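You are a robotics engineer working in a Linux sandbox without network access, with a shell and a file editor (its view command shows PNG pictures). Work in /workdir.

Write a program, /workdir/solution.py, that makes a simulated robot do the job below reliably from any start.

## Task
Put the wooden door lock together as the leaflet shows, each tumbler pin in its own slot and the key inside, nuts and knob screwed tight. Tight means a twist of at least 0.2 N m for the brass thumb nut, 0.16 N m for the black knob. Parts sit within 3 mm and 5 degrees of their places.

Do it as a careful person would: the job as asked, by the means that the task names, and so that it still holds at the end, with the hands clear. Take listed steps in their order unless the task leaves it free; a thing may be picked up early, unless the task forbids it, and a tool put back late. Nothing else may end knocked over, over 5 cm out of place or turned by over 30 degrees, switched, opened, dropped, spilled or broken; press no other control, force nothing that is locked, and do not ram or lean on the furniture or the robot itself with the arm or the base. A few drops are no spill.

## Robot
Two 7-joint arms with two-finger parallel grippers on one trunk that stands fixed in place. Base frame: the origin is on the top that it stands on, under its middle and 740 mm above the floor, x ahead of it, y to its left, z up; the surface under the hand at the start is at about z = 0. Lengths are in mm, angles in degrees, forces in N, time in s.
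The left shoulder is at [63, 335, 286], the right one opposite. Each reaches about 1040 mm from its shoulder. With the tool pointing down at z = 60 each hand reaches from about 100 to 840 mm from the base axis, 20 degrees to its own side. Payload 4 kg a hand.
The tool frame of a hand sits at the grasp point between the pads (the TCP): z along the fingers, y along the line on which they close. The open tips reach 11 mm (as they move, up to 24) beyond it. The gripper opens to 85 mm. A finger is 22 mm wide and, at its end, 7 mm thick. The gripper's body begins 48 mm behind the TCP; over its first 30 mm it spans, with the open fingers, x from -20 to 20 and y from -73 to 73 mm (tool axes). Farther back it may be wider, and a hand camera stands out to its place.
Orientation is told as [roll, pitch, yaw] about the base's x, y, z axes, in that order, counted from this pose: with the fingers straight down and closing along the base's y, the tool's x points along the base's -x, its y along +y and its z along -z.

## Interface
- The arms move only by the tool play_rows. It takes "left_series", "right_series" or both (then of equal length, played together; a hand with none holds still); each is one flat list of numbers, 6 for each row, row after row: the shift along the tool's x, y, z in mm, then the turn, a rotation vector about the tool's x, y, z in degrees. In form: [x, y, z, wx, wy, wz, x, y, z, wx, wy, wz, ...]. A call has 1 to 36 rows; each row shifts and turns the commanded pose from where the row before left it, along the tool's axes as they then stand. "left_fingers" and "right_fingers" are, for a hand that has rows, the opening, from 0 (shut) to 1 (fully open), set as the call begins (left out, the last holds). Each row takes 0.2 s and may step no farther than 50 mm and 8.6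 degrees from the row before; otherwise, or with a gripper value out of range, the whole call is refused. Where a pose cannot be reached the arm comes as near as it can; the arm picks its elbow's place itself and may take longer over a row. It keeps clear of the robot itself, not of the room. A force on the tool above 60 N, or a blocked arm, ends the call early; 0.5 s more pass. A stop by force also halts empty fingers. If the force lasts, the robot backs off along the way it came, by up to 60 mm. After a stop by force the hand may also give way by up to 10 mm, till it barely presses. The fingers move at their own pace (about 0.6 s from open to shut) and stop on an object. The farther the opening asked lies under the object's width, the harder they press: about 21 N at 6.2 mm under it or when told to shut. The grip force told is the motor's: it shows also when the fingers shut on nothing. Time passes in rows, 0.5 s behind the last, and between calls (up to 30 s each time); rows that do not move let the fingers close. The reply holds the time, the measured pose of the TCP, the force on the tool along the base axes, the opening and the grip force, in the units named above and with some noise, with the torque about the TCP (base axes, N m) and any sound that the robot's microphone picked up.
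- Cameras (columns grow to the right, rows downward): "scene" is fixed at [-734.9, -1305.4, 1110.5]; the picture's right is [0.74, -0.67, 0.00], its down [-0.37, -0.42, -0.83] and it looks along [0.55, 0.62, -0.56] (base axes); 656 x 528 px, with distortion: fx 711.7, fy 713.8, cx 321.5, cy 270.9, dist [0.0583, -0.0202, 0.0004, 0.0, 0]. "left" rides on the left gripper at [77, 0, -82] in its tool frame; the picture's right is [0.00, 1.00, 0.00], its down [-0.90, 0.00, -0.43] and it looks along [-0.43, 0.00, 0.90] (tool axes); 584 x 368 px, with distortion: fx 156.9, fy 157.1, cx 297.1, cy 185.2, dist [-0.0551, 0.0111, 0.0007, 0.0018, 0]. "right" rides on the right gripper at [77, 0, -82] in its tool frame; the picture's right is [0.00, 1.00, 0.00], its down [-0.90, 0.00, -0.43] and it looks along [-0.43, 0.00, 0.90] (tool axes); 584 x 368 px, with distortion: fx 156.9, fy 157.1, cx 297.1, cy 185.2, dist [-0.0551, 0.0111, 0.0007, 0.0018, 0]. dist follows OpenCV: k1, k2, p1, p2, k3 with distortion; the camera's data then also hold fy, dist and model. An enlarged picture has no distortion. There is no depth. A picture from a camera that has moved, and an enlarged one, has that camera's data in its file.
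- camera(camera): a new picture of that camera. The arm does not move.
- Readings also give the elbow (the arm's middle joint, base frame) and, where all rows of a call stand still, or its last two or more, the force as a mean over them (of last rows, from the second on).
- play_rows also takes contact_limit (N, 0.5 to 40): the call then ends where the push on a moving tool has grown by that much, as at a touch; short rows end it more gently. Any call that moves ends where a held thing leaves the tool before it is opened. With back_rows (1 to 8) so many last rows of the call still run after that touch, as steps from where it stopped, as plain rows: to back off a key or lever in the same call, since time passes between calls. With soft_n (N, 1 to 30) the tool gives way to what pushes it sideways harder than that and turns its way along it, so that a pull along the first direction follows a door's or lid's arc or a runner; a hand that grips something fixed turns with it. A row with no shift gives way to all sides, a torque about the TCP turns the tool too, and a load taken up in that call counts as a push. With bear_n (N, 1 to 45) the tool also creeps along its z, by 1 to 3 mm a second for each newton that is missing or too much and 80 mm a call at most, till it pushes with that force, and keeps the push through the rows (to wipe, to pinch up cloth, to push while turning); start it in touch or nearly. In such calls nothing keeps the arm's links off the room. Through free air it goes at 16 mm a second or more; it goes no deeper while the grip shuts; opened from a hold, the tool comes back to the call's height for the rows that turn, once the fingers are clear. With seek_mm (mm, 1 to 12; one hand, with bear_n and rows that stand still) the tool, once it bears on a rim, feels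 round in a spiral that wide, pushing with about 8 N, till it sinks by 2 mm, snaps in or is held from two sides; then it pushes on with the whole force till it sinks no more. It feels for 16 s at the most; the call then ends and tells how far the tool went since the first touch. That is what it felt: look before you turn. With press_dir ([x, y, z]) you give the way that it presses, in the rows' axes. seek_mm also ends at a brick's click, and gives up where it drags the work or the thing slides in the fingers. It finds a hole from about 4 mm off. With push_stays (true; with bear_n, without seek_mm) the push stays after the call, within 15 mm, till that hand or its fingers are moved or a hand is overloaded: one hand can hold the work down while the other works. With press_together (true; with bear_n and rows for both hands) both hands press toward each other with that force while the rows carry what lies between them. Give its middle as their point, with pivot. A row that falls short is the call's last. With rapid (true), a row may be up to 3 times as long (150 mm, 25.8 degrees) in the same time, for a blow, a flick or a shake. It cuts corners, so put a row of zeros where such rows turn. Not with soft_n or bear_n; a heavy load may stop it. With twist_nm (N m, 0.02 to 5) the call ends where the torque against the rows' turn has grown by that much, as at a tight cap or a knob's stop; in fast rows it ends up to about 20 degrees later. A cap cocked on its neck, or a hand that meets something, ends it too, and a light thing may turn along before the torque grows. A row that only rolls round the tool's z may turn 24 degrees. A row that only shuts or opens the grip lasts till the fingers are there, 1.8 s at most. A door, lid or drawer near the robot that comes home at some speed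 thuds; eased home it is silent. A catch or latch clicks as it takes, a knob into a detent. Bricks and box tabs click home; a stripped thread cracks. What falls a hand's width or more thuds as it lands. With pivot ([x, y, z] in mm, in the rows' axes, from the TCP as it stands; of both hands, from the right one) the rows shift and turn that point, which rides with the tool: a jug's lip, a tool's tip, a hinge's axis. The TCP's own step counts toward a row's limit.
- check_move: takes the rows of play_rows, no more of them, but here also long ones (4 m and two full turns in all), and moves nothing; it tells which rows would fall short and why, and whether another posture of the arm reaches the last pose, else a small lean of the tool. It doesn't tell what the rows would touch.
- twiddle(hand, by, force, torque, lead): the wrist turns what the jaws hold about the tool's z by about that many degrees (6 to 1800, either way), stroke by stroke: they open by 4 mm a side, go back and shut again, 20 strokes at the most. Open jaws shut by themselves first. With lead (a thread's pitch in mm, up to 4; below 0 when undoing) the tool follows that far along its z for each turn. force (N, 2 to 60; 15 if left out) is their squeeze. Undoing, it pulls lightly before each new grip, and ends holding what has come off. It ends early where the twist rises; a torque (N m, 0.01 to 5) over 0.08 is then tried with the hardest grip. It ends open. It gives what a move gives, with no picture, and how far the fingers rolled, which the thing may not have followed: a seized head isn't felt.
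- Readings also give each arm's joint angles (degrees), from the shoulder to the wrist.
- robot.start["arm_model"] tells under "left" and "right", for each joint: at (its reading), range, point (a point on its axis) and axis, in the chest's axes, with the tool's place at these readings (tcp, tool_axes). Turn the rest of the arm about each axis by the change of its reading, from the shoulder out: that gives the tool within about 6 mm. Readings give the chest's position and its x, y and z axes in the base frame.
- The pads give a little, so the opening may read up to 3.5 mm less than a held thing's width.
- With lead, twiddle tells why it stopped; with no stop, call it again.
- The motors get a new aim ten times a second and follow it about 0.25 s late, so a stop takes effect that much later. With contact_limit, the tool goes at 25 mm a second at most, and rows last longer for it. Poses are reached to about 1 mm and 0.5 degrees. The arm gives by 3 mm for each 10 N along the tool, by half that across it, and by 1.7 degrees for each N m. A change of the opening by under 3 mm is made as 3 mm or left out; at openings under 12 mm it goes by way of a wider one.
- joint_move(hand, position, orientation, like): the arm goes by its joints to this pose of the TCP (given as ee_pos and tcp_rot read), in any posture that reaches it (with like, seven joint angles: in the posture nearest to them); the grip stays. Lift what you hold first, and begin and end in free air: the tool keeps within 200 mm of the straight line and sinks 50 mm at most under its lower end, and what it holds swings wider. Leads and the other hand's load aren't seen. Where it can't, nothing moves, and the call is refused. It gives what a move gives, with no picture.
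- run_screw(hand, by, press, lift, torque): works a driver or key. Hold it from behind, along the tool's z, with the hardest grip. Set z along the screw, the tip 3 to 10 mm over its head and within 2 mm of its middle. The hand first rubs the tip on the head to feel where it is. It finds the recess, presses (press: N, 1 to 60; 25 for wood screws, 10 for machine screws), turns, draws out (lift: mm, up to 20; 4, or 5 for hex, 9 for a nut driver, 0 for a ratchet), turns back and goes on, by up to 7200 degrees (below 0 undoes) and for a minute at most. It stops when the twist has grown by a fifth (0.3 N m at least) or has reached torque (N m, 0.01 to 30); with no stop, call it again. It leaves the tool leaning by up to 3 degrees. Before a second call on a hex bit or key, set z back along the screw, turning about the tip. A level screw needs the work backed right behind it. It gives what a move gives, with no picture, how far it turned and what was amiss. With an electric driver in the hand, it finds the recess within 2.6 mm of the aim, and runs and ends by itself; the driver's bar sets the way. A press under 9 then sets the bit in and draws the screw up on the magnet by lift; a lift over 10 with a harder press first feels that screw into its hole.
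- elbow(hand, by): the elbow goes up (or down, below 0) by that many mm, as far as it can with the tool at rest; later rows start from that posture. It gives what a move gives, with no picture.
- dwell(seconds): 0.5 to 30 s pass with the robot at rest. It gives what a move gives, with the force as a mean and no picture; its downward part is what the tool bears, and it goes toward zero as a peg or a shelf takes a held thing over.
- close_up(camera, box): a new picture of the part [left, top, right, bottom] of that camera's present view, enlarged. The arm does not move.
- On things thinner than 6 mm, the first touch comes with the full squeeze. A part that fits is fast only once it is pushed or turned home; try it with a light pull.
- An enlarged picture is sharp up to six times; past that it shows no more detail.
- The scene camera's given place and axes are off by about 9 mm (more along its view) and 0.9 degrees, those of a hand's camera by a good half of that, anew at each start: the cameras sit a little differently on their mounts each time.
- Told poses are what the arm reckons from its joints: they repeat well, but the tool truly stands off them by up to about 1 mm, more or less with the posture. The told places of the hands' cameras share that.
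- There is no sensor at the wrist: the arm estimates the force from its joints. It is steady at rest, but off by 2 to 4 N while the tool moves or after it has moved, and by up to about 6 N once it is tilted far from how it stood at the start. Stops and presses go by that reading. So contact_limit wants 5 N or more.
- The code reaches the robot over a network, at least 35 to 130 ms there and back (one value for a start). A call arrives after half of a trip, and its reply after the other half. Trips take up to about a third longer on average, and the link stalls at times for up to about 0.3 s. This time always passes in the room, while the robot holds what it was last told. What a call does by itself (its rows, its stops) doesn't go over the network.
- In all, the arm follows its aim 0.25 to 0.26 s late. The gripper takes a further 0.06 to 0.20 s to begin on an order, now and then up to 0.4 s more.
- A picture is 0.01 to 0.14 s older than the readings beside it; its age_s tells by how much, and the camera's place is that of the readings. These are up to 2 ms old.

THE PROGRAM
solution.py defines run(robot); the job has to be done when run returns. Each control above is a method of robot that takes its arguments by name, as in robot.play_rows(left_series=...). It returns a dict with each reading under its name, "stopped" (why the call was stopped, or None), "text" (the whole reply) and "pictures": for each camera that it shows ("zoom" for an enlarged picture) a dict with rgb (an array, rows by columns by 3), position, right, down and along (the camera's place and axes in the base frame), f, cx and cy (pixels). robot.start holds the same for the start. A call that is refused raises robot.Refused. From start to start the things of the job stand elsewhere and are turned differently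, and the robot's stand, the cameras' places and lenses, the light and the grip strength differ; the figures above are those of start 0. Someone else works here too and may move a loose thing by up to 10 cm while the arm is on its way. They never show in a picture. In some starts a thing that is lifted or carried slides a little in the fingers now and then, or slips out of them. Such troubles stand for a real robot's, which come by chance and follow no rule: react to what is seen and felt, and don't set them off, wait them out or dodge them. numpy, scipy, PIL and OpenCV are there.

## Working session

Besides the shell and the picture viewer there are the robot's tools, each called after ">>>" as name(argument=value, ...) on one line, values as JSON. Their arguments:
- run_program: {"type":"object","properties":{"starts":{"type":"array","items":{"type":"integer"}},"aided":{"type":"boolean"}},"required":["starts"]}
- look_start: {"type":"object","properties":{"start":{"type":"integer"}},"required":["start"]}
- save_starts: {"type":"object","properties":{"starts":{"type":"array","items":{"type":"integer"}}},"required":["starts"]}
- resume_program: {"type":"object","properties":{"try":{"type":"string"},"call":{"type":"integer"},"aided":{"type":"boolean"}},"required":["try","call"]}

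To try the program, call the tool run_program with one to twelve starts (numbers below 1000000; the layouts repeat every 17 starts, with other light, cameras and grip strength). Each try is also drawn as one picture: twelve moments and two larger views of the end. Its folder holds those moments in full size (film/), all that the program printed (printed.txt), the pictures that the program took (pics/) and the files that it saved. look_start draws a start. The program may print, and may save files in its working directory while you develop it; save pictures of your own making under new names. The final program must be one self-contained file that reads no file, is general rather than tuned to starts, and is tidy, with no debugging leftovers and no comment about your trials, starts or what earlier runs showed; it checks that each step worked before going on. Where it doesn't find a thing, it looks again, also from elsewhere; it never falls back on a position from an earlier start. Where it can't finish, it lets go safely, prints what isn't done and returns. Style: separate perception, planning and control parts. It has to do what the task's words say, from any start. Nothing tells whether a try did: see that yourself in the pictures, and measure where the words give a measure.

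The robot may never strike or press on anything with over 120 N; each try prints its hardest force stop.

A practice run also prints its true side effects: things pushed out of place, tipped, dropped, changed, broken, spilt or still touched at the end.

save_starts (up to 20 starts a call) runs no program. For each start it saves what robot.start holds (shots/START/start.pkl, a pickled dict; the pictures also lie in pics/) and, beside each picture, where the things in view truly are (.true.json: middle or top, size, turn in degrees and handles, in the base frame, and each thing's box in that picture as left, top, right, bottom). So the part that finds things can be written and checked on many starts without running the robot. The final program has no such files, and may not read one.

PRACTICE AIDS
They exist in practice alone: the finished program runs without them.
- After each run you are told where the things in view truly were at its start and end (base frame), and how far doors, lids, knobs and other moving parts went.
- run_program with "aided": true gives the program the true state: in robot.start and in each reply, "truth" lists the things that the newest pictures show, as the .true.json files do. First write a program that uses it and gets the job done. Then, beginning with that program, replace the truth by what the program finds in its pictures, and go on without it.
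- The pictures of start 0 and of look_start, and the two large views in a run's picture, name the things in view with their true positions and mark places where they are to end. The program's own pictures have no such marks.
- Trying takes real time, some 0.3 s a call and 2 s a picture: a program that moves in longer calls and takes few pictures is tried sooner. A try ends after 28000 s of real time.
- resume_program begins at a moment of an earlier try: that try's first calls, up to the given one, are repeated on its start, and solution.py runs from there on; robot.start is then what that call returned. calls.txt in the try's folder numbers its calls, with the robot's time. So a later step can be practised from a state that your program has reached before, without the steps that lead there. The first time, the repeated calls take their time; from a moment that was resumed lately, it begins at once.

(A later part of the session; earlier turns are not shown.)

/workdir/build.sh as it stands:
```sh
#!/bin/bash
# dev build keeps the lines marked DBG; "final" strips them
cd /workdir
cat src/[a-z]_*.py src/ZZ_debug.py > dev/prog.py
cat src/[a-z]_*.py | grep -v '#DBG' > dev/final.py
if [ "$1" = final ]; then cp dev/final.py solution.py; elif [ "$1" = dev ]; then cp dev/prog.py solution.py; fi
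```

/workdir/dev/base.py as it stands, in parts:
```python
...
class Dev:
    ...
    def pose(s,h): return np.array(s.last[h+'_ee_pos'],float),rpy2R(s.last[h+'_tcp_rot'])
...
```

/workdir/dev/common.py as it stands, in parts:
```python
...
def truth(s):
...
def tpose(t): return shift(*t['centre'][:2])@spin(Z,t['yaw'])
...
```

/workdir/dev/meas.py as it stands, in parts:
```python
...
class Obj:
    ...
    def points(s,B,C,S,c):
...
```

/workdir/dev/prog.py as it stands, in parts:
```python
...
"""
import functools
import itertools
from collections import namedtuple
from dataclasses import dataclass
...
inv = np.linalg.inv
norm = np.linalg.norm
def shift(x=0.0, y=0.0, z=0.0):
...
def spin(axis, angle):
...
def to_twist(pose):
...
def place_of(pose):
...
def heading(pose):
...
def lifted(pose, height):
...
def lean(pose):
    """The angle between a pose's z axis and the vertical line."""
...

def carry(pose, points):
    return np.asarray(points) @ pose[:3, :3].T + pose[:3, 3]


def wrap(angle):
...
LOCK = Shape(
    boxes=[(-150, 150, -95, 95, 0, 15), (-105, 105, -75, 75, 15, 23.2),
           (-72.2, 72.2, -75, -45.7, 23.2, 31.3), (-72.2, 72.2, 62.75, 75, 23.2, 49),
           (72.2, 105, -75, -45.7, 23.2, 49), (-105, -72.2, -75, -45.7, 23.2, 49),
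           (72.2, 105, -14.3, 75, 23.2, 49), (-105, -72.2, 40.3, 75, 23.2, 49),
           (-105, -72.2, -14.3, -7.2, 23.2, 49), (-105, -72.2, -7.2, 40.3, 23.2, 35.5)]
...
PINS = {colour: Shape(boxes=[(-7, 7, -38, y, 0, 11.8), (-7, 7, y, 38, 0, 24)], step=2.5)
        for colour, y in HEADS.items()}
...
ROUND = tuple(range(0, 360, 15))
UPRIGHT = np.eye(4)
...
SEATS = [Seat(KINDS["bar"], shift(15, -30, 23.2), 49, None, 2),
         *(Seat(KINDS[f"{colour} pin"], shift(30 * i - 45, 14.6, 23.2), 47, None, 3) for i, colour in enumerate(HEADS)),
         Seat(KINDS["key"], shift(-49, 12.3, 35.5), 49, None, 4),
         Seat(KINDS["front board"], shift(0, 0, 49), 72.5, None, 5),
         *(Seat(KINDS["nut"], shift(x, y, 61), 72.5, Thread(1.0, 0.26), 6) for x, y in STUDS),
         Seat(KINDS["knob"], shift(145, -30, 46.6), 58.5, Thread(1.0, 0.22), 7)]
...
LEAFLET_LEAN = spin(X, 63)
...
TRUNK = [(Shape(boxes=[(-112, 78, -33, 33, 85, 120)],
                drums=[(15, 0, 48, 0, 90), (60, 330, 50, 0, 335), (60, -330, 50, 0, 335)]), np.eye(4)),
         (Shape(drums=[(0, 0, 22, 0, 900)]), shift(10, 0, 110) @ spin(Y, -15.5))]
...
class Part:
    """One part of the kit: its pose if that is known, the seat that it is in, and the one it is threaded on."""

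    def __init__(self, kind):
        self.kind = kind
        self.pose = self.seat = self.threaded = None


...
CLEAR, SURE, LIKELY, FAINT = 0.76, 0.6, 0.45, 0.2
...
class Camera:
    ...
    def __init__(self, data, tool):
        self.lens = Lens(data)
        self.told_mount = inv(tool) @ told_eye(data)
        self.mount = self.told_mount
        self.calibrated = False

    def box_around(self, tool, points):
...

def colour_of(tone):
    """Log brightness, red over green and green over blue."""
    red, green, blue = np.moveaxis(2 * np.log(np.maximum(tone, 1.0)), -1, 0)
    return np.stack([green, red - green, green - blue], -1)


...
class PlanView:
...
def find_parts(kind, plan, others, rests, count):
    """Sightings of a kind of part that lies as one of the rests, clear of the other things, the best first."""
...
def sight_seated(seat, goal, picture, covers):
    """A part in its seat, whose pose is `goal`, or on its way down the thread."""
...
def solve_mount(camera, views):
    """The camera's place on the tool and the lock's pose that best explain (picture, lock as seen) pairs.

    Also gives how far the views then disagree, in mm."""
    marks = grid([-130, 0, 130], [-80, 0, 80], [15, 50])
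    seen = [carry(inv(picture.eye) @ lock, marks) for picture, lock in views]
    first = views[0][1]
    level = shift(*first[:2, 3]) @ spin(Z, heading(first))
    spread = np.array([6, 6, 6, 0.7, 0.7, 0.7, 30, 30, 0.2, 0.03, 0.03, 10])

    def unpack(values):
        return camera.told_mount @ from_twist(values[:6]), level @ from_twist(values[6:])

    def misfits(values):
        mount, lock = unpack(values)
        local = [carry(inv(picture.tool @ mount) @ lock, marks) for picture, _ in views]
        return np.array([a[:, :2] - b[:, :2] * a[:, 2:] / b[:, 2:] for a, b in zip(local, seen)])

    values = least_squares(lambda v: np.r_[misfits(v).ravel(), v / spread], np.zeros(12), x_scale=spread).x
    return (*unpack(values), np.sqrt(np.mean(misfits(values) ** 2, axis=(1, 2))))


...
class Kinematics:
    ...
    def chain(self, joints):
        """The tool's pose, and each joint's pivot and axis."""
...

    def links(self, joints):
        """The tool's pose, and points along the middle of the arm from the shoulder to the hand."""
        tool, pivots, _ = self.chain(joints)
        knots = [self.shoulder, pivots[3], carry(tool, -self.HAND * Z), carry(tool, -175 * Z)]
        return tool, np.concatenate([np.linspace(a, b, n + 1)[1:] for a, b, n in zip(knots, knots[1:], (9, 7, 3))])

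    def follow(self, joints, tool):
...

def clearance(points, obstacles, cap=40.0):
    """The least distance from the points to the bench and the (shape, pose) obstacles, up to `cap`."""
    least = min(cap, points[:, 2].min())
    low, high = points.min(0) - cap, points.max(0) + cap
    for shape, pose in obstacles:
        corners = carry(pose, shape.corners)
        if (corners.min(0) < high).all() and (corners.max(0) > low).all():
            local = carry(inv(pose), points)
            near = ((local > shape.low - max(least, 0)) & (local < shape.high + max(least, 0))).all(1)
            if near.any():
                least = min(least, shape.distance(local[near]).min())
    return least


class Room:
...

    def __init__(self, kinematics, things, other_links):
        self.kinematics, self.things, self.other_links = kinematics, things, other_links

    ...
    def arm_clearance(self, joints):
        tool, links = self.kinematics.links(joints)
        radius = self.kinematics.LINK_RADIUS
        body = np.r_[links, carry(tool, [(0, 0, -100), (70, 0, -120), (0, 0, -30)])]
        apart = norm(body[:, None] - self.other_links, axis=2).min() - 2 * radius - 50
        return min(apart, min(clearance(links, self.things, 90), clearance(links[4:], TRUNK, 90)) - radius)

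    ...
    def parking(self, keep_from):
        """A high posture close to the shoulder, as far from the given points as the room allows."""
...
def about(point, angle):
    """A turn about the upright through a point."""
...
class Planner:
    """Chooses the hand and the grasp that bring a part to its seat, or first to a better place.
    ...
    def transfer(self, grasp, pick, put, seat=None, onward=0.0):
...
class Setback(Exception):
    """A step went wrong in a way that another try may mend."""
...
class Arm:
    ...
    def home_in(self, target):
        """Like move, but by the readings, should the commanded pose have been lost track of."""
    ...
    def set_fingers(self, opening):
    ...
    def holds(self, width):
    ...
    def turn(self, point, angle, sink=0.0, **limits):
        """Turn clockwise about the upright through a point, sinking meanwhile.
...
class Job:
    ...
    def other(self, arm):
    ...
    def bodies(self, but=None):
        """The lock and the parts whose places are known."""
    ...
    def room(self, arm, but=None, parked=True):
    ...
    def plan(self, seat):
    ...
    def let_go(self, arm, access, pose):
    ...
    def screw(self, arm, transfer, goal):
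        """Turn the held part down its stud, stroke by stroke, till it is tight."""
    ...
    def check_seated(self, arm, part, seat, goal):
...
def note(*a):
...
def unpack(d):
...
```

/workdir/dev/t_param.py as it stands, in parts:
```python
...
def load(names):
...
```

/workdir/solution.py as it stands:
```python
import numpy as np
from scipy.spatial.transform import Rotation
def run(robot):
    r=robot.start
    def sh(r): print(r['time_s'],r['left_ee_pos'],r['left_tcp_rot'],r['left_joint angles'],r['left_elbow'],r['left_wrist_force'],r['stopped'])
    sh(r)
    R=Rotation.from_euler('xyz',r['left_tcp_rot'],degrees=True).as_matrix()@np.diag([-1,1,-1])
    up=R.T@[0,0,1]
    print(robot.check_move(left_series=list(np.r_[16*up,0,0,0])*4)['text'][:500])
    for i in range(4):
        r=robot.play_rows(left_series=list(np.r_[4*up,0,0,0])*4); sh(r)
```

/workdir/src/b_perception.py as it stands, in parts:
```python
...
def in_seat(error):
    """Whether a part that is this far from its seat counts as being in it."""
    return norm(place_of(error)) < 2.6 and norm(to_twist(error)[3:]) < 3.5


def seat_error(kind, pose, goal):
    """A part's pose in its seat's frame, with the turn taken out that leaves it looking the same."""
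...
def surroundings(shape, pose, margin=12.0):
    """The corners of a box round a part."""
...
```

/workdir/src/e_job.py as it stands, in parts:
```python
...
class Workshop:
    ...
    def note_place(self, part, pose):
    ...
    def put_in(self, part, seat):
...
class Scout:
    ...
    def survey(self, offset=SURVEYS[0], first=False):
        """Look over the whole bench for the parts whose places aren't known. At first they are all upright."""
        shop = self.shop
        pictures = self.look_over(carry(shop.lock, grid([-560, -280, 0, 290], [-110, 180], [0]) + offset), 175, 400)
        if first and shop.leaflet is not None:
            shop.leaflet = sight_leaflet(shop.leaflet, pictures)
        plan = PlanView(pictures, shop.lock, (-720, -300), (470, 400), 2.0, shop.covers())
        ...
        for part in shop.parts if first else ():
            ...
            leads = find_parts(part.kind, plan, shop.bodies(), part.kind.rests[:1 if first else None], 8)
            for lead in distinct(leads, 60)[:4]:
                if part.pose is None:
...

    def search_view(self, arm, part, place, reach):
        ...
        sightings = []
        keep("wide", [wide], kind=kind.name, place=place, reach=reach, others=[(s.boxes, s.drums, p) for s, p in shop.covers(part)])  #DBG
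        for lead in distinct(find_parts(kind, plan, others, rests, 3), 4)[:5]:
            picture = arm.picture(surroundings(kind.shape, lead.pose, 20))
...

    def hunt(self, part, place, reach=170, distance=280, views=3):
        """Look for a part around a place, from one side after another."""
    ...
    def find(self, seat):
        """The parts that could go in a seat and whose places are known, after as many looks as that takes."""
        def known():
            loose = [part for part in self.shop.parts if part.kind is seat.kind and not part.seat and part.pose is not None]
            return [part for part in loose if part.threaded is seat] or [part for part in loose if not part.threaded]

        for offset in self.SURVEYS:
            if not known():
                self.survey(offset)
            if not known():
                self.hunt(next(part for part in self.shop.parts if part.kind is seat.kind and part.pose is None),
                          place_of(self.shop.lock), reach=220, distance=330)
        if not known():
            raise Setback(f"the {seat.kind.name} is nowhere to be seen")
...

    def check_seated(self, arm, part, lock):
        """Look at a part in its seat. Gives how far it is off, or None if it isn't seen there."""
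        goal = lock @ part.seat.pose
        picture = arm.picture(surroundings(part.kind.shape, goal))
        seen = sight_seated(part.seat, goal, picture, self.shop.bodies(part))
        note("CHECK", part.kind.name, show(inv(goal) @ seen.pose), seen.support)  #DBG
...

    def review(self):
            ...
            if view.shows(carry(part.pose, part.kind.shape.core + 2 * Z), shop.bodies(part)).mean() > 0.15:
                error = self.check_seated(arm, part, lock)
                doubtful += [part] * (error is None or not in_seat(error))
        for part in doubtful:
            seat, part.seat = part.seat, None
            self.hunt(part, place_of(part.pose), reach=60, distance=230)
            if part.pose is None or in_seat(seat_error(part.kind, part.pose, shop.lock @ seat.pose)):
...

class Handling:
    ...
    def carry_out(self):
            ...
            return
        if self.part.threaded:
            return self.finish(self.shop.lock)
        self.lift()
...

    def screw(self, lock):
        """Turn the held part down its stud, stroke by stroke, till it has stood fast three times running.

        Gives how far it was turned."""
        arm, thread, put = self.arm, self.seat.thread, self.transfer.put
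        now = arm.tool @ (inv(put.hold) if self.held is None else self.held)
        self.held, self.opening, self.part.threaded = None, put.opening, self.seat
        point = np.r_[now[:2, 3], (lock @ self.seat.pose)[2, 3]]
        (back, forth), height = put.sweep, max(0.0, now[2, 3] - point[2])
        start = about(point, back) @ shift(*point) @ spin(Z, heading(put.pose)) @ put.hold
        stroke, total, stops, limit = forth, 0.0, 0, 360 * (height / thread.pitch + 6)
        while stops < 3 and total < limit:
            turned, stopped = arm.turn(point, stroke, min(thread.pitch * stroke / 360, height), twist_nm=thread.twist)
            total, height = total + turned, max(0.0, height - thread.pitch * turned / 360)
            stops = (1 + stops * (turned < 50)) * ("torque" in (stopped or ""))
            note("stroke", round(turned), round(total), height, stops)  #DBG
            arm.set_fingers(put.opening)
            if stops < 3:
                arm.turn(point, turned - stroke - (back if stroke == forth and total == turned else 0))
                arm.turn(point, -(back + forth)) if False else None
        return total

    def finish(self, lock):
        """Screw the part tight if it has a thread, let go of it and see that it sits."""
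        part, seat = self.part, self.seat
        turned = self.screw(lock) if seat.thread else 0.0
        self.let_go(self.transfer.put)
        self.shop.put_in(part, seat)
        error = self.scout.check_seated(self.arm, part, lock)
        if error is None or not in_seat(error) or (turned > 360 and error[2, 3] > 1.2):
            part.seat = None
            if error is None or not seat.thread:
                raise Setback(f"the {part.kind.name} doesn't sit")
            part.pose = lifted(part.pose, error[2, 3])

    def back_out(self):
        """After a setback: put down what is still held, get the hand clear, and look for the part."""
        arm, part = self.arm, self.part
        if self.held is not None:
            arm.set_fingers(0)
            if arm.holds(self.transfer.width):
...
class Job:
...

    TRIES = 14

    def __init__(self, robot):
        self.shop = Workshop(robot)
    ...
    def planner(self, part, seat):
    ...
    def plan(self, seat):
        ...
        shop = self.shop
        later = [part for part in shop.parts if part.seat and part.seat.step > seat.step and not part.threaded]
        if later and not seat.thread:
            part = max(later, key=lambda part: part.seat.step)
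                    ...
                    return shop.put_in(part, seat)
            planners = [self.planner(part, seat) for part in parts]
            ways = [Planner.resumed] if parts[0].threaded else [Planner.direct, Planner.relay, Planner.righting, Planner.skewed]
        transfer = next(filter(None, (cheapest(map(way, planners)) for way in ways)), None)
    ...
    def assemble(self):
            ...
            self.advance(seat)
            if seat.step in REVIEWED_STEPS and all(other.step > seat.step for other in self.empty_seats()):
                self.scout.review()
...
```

```bash
cd /workdir; grep -n "def screw" -A48 dev/src_ctx3/e_job.py; cat dev/t_plan.py; cat dev/common.py; ls runs | tail -5; ls runs/$(ls runs | tail -2 | head -1)
```

```text
279:    def screw(self, arm, transfer, goal):
280-        """Turn the held part down its stud, stroke by stroke, till it is tight."""
281-        part, thread, put = transfer.part, transfer.seat.thread, transfer.put
282-        point, (back, forth) = place_of(goal), put.sweep
283-        seated = shift(*point) @ spin(Z, heading(put.pose)) @ put.hold
284-        stroke, height, turned = forth, arm.aim[2, 3] - seated[2, 3], 0
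285-        while turned < 16 * 360:
286-            sink = min(thread.pitch * stroke / 360, max(height, 0))
287-            stopped = arm.turn(point, stroke, sink, twist_nm=thread.twist)
288-            turned, height = turned + stroke, height - sink
289-            if stopped:
290-                self.link.call("dwell", seconds=0.6); note("rest", arm.reading("ft_torque"))  #DBG
291-                note("tight?", turned, height)  #DBG
292-                arm.turn(point, 35)
293-                self.link.call("dwell", seconds=0.6); note("over", arm.reading("ft_torque"))  #DBG
294-                arm.set_fingers(put.opening)
295-                note("open", arm.reading("ft_torque"))  #DBG
296-                return
297-            arm.set_fingers(put.opening)
298-            arm.move(lifted(about(point, -forth) @ seated, height))
299-            stroke = back + forth
300-            arm.turn(point, -stroke)
301-            arm.set_fingers(0)
302-        raise Setback(f"the {part.kind.name} doesn't get tight")
303-
304-    def check_seated(self, arm, part, seat, goal):
305-        picture = arm.picture(carry(goal, 1.2 * part.kind.shape.corners))
306-        seen = fit(part.kind.shape, goal, [picture], (3, 3, 3, 2, 2, 3), covers=self.bodies(part))
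307-        note("CHECK", part.kind.name, show(inv(goal) @ seen.pose), seen.support)  #DBG
308-        keep("check", [picture], kind=part.kind.name, guess=goal, pose=seen.pose)  #DBG
309-        part.pose, part.seat = self.lock @ seat.pose, seat
310-
311-    def carry_out(self, arm, transfer):
312-        held = self.take(arm, transfer)
313-        if held is None:
314-            return
315-        self.bring(arm, transfer, held)
316-        if transfer.seat is None:
317-            return self.set_down(arm, transfer, held)
318-        goal = self.insert(arm, transfer, held)
319-        if transfer.seat.thread:
320-            self.screw(arm, transfer, goal)
321-        self.let_go(arm, transfer.put, goal)
322-        self.check_seated(arm, transfer.part, transfer.seat, goal)
323-
324-    def fill(self, seat):
325-        for _ in range(10):
326-            transfer = self.plan(seat)
327-            arm, part = self.arms[transfer.side], transfer.part
from common import *
import prog
prog.note=lambda *a:None
NAME={'notched sliding bar':'bar','toothed wooden key':'key','lock front board':'front board','brass thumb nut':'nut','black knob':'knob',**{c+' tumbler pin':c+' pin' for c in PINS}}
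LOCKS={0:(345,-240,-90),7:(345,-240,-90),11:(345,-240,-90),15:(345,260,-90),16:(296,-140,-90),4:(490,-5,0),1:(590,-5,0),5:(590,-5,0),6:(590,-5,0),8:(590,-5,0),13:(345,-190,-90)}
class R: pass
def make(s):
    r=R(); r.start=pickle.load(open(f'/workdir/shots/{s}/start.pkl','rb')); job=Job(r)
    x,y,a=LOCKS.get(s,(345,-140,-90)); job.lock=shift(x,y)@spin(Z,a)
    for t in truth(s):
        if t['name']=='lock leaflet' and norm(np.array(t['centre'][:2])-(x,y))<420: job.leaflet=tpose(t)@shift(0,-96,0)@LEAFLET_LEAN
        if t['name'] in NAME:
            p=next(p for p in job.parts if p.kind.name==NAME[t['name']] and p.pose is None); p.pose=tpose(t); job.bench.append(carry(p.pose,p.kind.shape.corners)[:,:2])
    for arm in job.arms.values():
        job.parks[arm]=job.room(arm).parking(carry(job.lock,LOCK.corners))
        job.link.readings[arm.side+'_joint angles']=job.parks[arm]
    return job
if __name__=='__main__':
  for s in map(int,sys.argv[1:]):
    job=make(s); out=[]; t0=time.time()
    for seat in SEATS:
        for k in range(3):
            try: T=job.plan(seat)
            except Setback as e: out.append(f'!!{e}'); break
            skew=abs(wrap(2*(heading(T.pick.pose)-heading(T.part.pose))))/2 if seat.kind.turns!=ROUND else 0
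            out.append(f"{seat.kind.name[:3]}:{T.side[0]}"+(f"t{lean(T.pick.hold):.0f}" if lean(T.pick.hold)>1 else '')+(f"SKEW{skew:.0f}" if skew>1 else '')+('>' if T.seat is None else '')+(f"{sum(T.put.sweep)}" if T.put.sweep else '')+(f"(o{T.pick.opening-T.grip.width:.0f})" if T.pick.opening-T.grip.width<19 else '')+(f"(r{T.put.opening-T.grip.width:.0f})" if T.put.opening-T.grip.width<9 else ''))
            T.part.pose=T.put.pose
            if T.seat: T.part.seat=seat; break
    print(s,f'{time.time()-t0:.0f}s',' '.join(out),flush=True)
import sys,pickle,time,json,glob; sys.path.insert(0,'/workdir/dev')
from prog import *
def truth(s):
    T={}
    for c in ['scene','left','right']:
        for t in json.load(open(f'/workdir/shots/{s%17}/pics/000_{c}.true.json'))['things']: T[(t['name'],tuple(t['centre']))]=t
    return list(T.values())
SH={'notched sliding bar':BAR,'toothed wooden key':KEY,'lock front board':BOARD,'brass thumb nut':NUT,'black knob':KNOB,**{c+' tumbler pin':PINS[c] for c in PINS}}
def tpose(t): return shift(*t['centre'][:2])@spin(Z,t['yaw'])
def surveys():
    for f in sorted(glob.glob('/workdir/runs/012*/survey.pkl')+glob.glob('/workdir/runs/*/k/*survey.pkl')):
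        s=int(f.split('start')[1].split('/')[0]); d=pickle.load(open(f,'rb'))
        yield s,d,[unpack(p) for p in d['pictures']]
def overlay(p,items,k=1):
    im=cv2.resize(p.rgb,None,fx=k,fy=k,interpolation=cv2.INTER_CUBIC) if k!=1 else p.rgb.copy()
    for shape,pose,col in items:
        P,_=shape.edges_from(carry(inv(pose),place_of(p.eye))); P=carry(pose,P); P=P[p.shows(P)]
        for q in p.project(P): cv2.circle(im,tuple(np.round((q*k+(k-1)/2)*16).astype(int).tolist()),10,col,-1,cv2.LINE_AA,4)
    return im
def save(ims,cols,name='a'):
    h=max(i.shape[0] for i in ims); w=max(i.shape[1] for i in ims)
    M=np.zeros((h*((len(ims)+cols-1)//cols),w*cols,3),np.uint8)
    for i,im in enumerate(ims): M[(i//cols)*h:(i//cols)*h+im.shape[0],(i%cols)*w:(i%cols)*w+im.shape[1]]=im
    cv2.imwrite(f'/workdir/pics/{name}.png',M[...,::-1])
015_start12
015_start3
015_start7
015_start9
016_start1
calls.txt
film
film.png
k
log.txt
pics
printed.txt
solution.py
```

```bash
cd /workdir; python - <<'EOF'
import re
def sub(path, old, new, count=1):
    s=open(path).read()
    assert s.count(old)>=1, (path, old)
    assert count!=1 or s.count(old)==1, (path, old, s.count(old))
    open(path,'w').write(s.replace(old,new))
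a,b,c,d,e=[f'src/{n}.py' for n in ('a_models','b_perception','c_planning','d_control','e_job')]
sub(a,'import functools\nimport itertools\nfrom collections import namedtuple','import contextlib\nimport functools\nimport itertools\nfrom collections import Counter, namedtuple')
sub(a,'''def carry(pose, points):''','''def alike(a, b, mm, degrees):
    """Whether two poses are within so much of each other."""
    twist = to_twist(inv(a) @ b)
    return norm(twist[:3]) <= mm and norm(twist[3:]) <= degrees


def carry(pose, points):''')
sub(a,'''    """One part of the kit: its pose if that is known, the seat that it is in, and the one it is threaded on."""

    def __init__(self, kind):
        self.kind = kind
        self.pose = self.seat = self.threaded = None''','''    """One part of the kit, with its pose if that is known and its seat if it is in one."""

    def __init__(self, kind):
        self.kind = kind
        self.pose = self.seat = None''')
sub(b,'''        self.calibrated = False\n''','')
sub(b,'''def colour_of(tone):''','''def distinct(sightings, mm, degrees):
    """Of sightings in order of support, those that are worth a closer look and don't repeat a better one."""
    kept = []
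    for seen in sightings:
        if seen.support > FAINT and not any(alike(seen.pose, other.pose, mm, degrees) for other in kept):
            kept.append(seen)
    return kept


def colour_of(tone):''')
sub(b,'''    return norm(place_of(error)) < 2.6 and norm(to_twist(error)[3:]) < 3.5
''','''    return alike(UPRIGHT, error, 2.6, 3.5)


def on_stud(seat, pose, lock):
    """Whether a part at this pose is on the thread of this seat."""
    error = seat_error(seat.kind, pose, lock @ seat.pose)
    depth = seat.rim - seat.pose[2, 3]
    return bool(seat.thread) and error[2, 3] < depth - 2 and alike(UPRIGHT, lifted(error, -error[2, 3]), 2.6, 8)
''')
sub(b,'''    """The camera's place on the tool and the lock's pose that best explain (picture, lock as seen) pairs.

    Also gives how far the views then disagree, in mm."""''','''    """The camera's place on the tool and the lock's pose that best explain (picture, lock as seen) pairs."""''')
sub(b,'''    values = least_squares(lambda v: np.r_[misfits(v).ravel(), v / spread], np.zeros(12), x_scale=spread).x
    return (*unpack(values), np.sqrt(np.mean(misfits(values) ** 2, axis=(1, 2))))''','''    return unpack(least_squares(lambda v: np.r_[misfits(v).ravel(), v / spread], np.zeros(12), x_scale=spread).x)''')
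sub(c,'''    def links(self, joints):
        """The tool's pose, and points along the middle of the arm from the shoulder to the hand."""
        tool, pivots, _ = self.chain(joints)
        knots = [self.shoulder, pivots[3], carry(tool, -self.HAND * Z), carry(tool, -175 * Z)]
        return tool, np.concatenate([np.linspace(a, b, n + 1)[1:] for a, b, n in zip(knots, knots[1:], (9, 7, 3))])
''','''    def body(self, joints):
        """Points along the middle of the arm from the shoulder on; the last three are in the hand."""
        tool, pivots, _ = self.chain(joints)
        knots = [self.shoulder, pivots[3], carry(tool, -self.HAND * Z), carry(tool, -175 * Z)]
        links = [np.linspace(a, b, n + 1)[1:] for a, b, n in zip(knots, knots[1:], (9, 7, 3))]
        return np.concatenate(links + [carry(tool, [(0, 0, -100), (70, 0, -120), (0, 0, -30)])])
''')
sub(c,'''        tool, links = self.kinematics.links(joints)
        radius = self.kinematics.LINK_RADIUS
        body = np.r_[links, carry(tool, [(0, 0, -100), (70, 0, -120), (0, 0, -30)])]
        apart = norm(body[:, None] - self.other_links, axis=2).min() - 2 * radius - 50
        return min(apart, min(clearance(links, self.things, 90), clearance(links[4:], TRUNK, 90)) - radius)''','''        body, radius = self.kinematics.body(joints), self.kinematics.LINK_RADIUS
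        apart = norm(body[:, None] - self.other_arm, axis=2).min() - 2 * radius - 50
        return min(apart, min(clearance(body[:-3], self.things, 90), clearance(body[4:-3], TRUNK, 90)) - radius)''')
sub(c,'''    def __init__(self, kinematics, things, other_links):
        self.kinematics, self.things, self.other_links = kinematics, things, other_links''','''    def __init__(self, kinematics, things, other_arm):
        self.kinematics, self.things, self.other_arm = kinematics, things, other_arm''')
sub(c,'''def clearance(points, obstacles, cap=40.0):
    """The least distance from the points to the bench and the (shape, pose) obstacles, up to `cap`."""
    least = min(cap, points[:, 2].min())''','''def clearance(points, obstacles, cap=40.0, floor=0.0):
    """The least distance from the points to the floor and the (shape, pose) obstacles, up to `cap`."""
    least = min(cap, points[:, 2].min() - floor)''')
sub(e,'distinct(leads, 60)[:4]','distinct(leads, 60, 180)[:4]')
sub(e,'distinct(find_parts(kind, plan, others, rests, 3), 4)[:5]','distinct(find_parts(kind, plan, others, rests, 3), 5, 25)[:5]')
sub(e,'''        def known():
            loose = [part for part in self.shop.parts if part.kind is seat.kind and not part.seat and part.pose is not None]
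            return [part for part in loose if part.threaded is seat] or [part for part in loose if not part.threaded]

        for offset in self.SURVEYS:
            if not known():
                self.survey(offset)
            if not known():
                self.hunt(next(part for part in self.shop.parts if part.kind is seat.kind and part.pose is None),
                          place_of(self.shop.lock), reach=220, distance=330)
''','''        def known():
            return [part for part in loose if part.pose is not None]

        loose = [part for part in self.shop.parts if part.kind is seat.kind and not part.seat]
        for offset in self.SURVEYS:
            if not known():
                self.survey(offset)
            if not known():
                self.hunt(loose[0], place_of(self.shop.lock), reach=220, distance=330)
''')
sub(e,'''        if self.part.threaded:
            return self.finish(self.shop.lock)''','''        if self.seat and on_stud(self.seat, self.part.pose, self.shop.lock):
            return self.finish(self.shop.lock)''')
s=open(e).read()
i=s.index('    def screw(self, lock):'); j=s.index('    def back_out(self):')
s=s[:i]+'''    def screw(self, lock):
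        """Turn the held part down its stud, stroke by stroke, till it has stood fast three times running.

        Gives how far it was turned."""
        arm, thread, put = self.arm, self.seat.thread, self.transfer.put
        self.part.pose = self.part.pose if self.held is None else arm.tool @ self.held
        self.held, self.opening = None, put.opening
        point = np.r_[self.part.pose[:2, 3], (lock @ self.seat.pose)[2, 3]]
        midway = shift(*point) @ spin(Z, heading(put.pose)) @ put.hold
        (back, forth), height = put.sweep, max(0.0, self.part.pose[2, 3] - point[2])
        angle, total, stops, limit = 0.0, 0.0, 0, 360 * (height / thread.pitch + 6)
        while total < limit:
            sink = min(thread.pitch * (forth - angle) / 360, height)
            turned, stopped = arm.turn(point, forth - angle, sink, twist_nm=thread.twist)
            angle, total, height = angle + turned, total + turned, max(0.0, height - thread.pitch * turned / 360)
            stops = 1 + stops * (turned < 50) if stopped and "torque" in stopped else 0
            note("stroke", round(turned), round(total), height, stops)  #DBG
            if stops == 3:
                return total
            arm.set_fingers(put.opening)
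            arm.home_in(lifted(about(point, -angle) @ midway, height))
            arm.turn(point, -back - angle)
            arm.set_fingers(0)
            angle = -back
            if not arm.holds(self.transfer.width):
                break
        raise Setback(f"the {self.part.kind.name} doesn't get tight")

    def finish(self, lock):
        """Screw the part tight if it has a thread, let go of it and see that it sits."""
        part, seat = self.part, self.seat
        turned = self.screw(lock) if seat.thread else 0.0
        self.let_go(self.transfer.put)
        part.pose = self.shop.lock @ seat.pose
        error = self.scout.check_seated(self.arm, part, seat, lock)
        if error is None or not (seat.thread or in_seat(error)):
            raise Setback(f"the {part.kind.name} doesn't sit")
        if in_seat(error) and (turned < 360 or error[2, 3] < 1.2):
            self.shop.put_in(part, seat)
        else:
            part.pose = part.pose @ error

'''+s[j:]
open(e,'w').write(s)
sub(e,'''    def check_seated(self, arm, part, lock):
        """Look at a part in its seat. Gives how far it is off, or None if it isn't seen there."""
        goal = lock @ part.seat.pose
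        picture = arm.picture(surroundings(part.kind.shape, goal))
        seen = sight_seated(part.seat, goal, picture, self.shop.bodies(part))''','''    def check_seated(self, arm, part, seat, lock):
        """Look at a part in a seat. Gives how far it is off, or None if it isn't seen there."""
        goal = lock @ seat.pose
        picture = arm.picture(surroundings(part.kind.shape, goal))
        seen = sight_seated(seat, goal, picture, self.shop.bodies(part))''')
sub(e,'error = self.check_seated(arm, part, lock)','error = self.check_seated(arm, part, part.seat, lock)')
sub(e,'''            seat, part.seat = part.seat, None
            self.hunt(part, place_of(part.pose), reach=60, distance=230)''','''            seat, part.seat = part.seat, None
            self.hunt(part, place_of(part.pose), reach=60, distance=230)''')
sub(e,'''        later = [part for part in shop.parts if part.seat and part.seat.step > seat.step and not part.threaded]
        if later and not seat.thread:''','''        later = [part for part in shop.parts if part.seat and part.seat.step > seat.step]
        if later:''')
sub(e,'''            planners = [self.planner(part, seat) for part in parts]
            ways = [Planner.resumed] if parts[0].threaded else [Planner.direct, Planner.relay, Planner.righting, Planner.skewed]''','''            threaded = [part for part in parts if on_stud(seat, part.pose, shop.lock)]
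            planners = [self.planner(part, seat) for part in threaded or parts]
            ways = [Planner.resumed] if threaded else [Planner.direct, Planner.relay, Planner.righting, Planner.skewed]''')
sub(e,'''    TRIES = 14
''','''    TRIES = 14
    REVIEWED_STEPS = (3, 4)
''')
sub(e,'if seat.step in REVIEWED_STEPS and','if seat.step in self.REVIEWED_STEPS and')
EOF
./build.sh; python -m pyflakes dev/prog.py 2>&1 | head; grep -n "other_links\|\.links(\|threaded" src/*.py
cat > dev/t_plan.py <<'EOF'
from common import *
import prog
prog.note=lambda *a:None
NAME={'notched sliding bar':'bar','toothed wooden key':'key','lock front board':'front board','brass thumb nut':'nut','black knob':'knob',**{c+' tumbler pin':c+' pin' for c in PINS}}
LOCKS={0:(345,-240,-90),7:(345,-240,-90),11:(345,-240,-90),15:(345,260,-90),16:(296,-140,-90),4:(490,-5,0),1:(590,-5,0),5:(590,-5,0),6:(590,-5,0),8:(590,-5,0),13:(345,-190,-90)}
class R: pass
def make(s):
    r=R(); r.start=pickle.load(open(f'/workdir/shots/{s}/start.pkl','rb')); job=Job(r); shop=job.shop
    x,y,a=LOCKS.get(s,(345,-140,-90)); shop.lock=shift(x,y)@spin(Z,a)
    for t in truth(s):
        if t['name']=='lock leaflet' and norm(np.array(t['centre'][:2])-(x,y))<420: shop.leaflet=tpose(t)@shift(0,-96,0)@LEAFLET_LEAN
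        if t['name'] in NAME:
            p=next(p for p in shop.parts if p.kind.name==NAME[t['name']] and p.pose is None); shop.note_place(p,tpose(t))
    for arm in shop.arms.values():
        shop.parks[arm]=shop.room(arm,parked=False).parking(carry(shop.lock,LOCK.corners))
    for arm in shop.arms.values():
        shop.link.readings[arm.side+'_joint angles']=shop.parks[arm]
    return job
def describe(T):
    skew=abs(wrap(2*(heading(T.pick.pose)-heading(T.part.pose))))/2 if T.part.kind.turns!=ROUND else 0
    tilt=lean(T.pick.pose@T.pick.hold)
    return f"{T.part.kind.name[:3]}:{T.side[0]}"+(f"t{tilt:.0f}" if tilt>1 else '')+(f"SKEW{skew:.0f}" if skew>1 else '')+('>' if T.seat is None else '')+(f"{sum(T.put.sweep)}" if T.put.sweep else '')+(f"(o{T.pick.opening-T.width:.0f})" if T.pick.opening-T.width<19 else '')+(f"(r{T.put.opening-T.width:.0f})" if T.put.opening-T.width<9 else '')
if __name__=='__main__':
  for s in map(int,sys.argv[1:]):
    job=make(s); out=[]; t0=time.time()
    for seat in SEATS:
        for k in range(3):
            try: T=job.plan(seat)
            except Setback as e: out.append(f'!!{e}'); break
            except Exception as e: out.append(f'!!{type(e).__name__}'); break
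            out.append(describe(T))
            T.part.pose=T.put.pose
            if T.seat: T.part.seat=seat; break
    print(s,f'{time.time()-t0:.0f}s',' '.join(out),flush=True)
EOF
cd dev; (OMP_NUM_THREADS=1 timeout 550 python t_plan.py 0 2 4 6 8 10 12 14 16 > /tmp/p0.txt 2>&1 & OMP_NUM_THREADS=1 timeout 550 python t_plan.py 1 3 5 7 9 11 13 15 > /tmp/p1.txt 2>&1; wait); sort -n /tmp/p0.txt /tmp/p1.txt
```

```text
python3.13: No module named pyflakes
src/e_job.py:522:            threaded = [part for part in parts if on_stud(seat, part.pose, shop.lock)]
src/e_job.py:523:            planners = [self.planner(part, seat) for part in threaded or parts]
src/e_job.py:524:            ways = [Planner.resumed] if threaded else [Planner.direct, Planner.relay, Planner.righting, Planner.skewed]
0 36s bar:l red:l(r6) cre:l(r4) bla:l(r4) yel:r(r4) key:l fro:rt12 nut:r240 nut:rt12168 nut:r240 nut:lt12240 kno:r240
1 43s bar:r red:lt25(r6) cre:lt12(r4) bla:l(r4) yel:l(r4) key:l fro:lt55SKEW24 nut:l240 nut:r240 nut:l240 nut:rt12240 kno:rt12132
2 47s bar:l red:r(r6) cre:lt12>(o9) cre:l(r4) bla:l(r4) yel:l(r4) key:l fro:r nut:l240 nut:l240 nut:r240 nut:r240 kno:l240
3 51s bar:l red:rt25 cre:l(r4) bla:l(r4) yel:lt12(r4) key:l fro:r nut:l240 nut:l240 nut:r240 nut:l240 kno:rt25216
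4 56s bar:r red:lt55(o9) cre:lt12> cre:l(r4) bla:l(r4) yel:l(r4) key:r fro:rt25 nut:l240 nut:r240 nut:l240 nut:lt12240 kno:l240
5 57s bar:r red:r(r6) cre:l(r4) bla:l(r4) yel:l(r4) key:rt45(o6) fro:rt35 nut:l240 nut:r240 nut:l240 nut:lt25240 kno:rt12132
6 34s bar:r red:l(r6) cre:l(r4) bla:l(r4) yel:r(r4) key:r>(o14) key:r fro:lt55SKEW24 nut:l240 nut:rt12240 nut:l240 nut:l240 kno:rt12132
7 39s bar:l red:l(r6) cre:l(r4) bla:l(r4) yel:r(r4) key:lt12 fro:r nut:r240 nut:rt12168 nut:r240 nut:r240 kno:rt12228
8 32s bar:r red:r(r6) cre:l(r4) bla:l(r4) yel:r(r4) key:l fro:lt45 nut:l240 nut:r240 nut:l240 nut:lt25240 kno:lt25120
9 42s bar:l red:l(r6) cre:l(r4) bla:lt12(r4) yel:l(r4) key:l fro:rt12 nut:l240 nut:l240 nut:r240 nut:r240 kno:l240
10 34s bar:l red:r(r6) cre:l(r4) bla:lt25> bla:l(r4) yel:l(r4) key:l fro:lt25 nut:l240 nut:r240 nut:r240 nut:r240 kno:l240
11 24s bar:l red:lt12 cre:l(r4) bla:r(r4) yel:l(r4) key:l fro:r nut:r240 nut:rt12168 nut:r240 nut:lt12240 kno:r240
12 34s bar:l red:l(r6) cre:l(o14)(r4) bla:rt12(r4) yel:l(r4) key:l fro:rt12 nut:l240 nut:l240 nut:r240 nut:lt12240 kno:l240
13 35s bar:l red:l(r6) cre:r(r4) bla:l(r4) yel:l(r4) key:l(o14) fro:r nut:l240 nut:lt12240 nut:r240 nut:lt12240 kno:r240
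14 36s bar:l red:l(r6) cre:l(r4) bla:l(r4) yel:rt12(r4) key:l fro:lt12 nut:l240 nut:r240 nut:r240 nut:rt12240 kno:rt25216
15 34s bar:l red:l(r6) cre:l(r4) bla:l(r4) yel:l(r4) key:l fro:r nut:l240 nut:r240 nut:r240 nut:lt12168 kno:l240
16 36s bar:l red:lt12 cre:l(r4) bla:rt35> bla:l(r4) yel:lt12(r4) key:l(o9) fro:lt25 nut:l240 nut:l240 nut:r240 nut:r240 kno:l240
```

```bash
cd /workdir; ./build.sh dev; python - <<'EOF'
import ast,builtins,sys
src=open('/workdir/solution.py').read(); t=ast.parse(src)
defined=set(dir(builtins))
for n in ast.walk(t):
    if isinstance(n,(ast.FunctionDef,ast.ClassDef)): defined.add(n.name)
    if isinstance(n,ast.Name) and isinstance(n.ctx,ast.Store): defined.add(n.id)
    if isinstance(n,ast.arg): defined.add(n.arg)
    if isinstance(n,(ast.Import,ast.ImportFrom)): defined|={(a.asname or a.name).split('.')[0] for a in n.names}
    if isinstance(n,ast.ExceptHandler) and n.name: defined.add(n.name)
print({n.id for n in ast.walk(t) if isinstance(n,ast.Name) and n.id not in defined})
EOF
cat > dev/s.sh <<'EOF'
#!/bin/bash
# short summary of the runs with this prefix
for d in /workdir/runs/$1*; do echo "== $(basename $d) t=$(tail -1 $d/log.txt | cut -c1-14) | $(tail -1 $d/printed.txt | cut -c1-200)"; grep -E "SETBACK|FAILED|HUNT|HEARD|seek|home_in" $d/log.txt | cut -c1-${2:-170}; done
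EOF
chmod +x dev/s.sh
```

```text
set()
```

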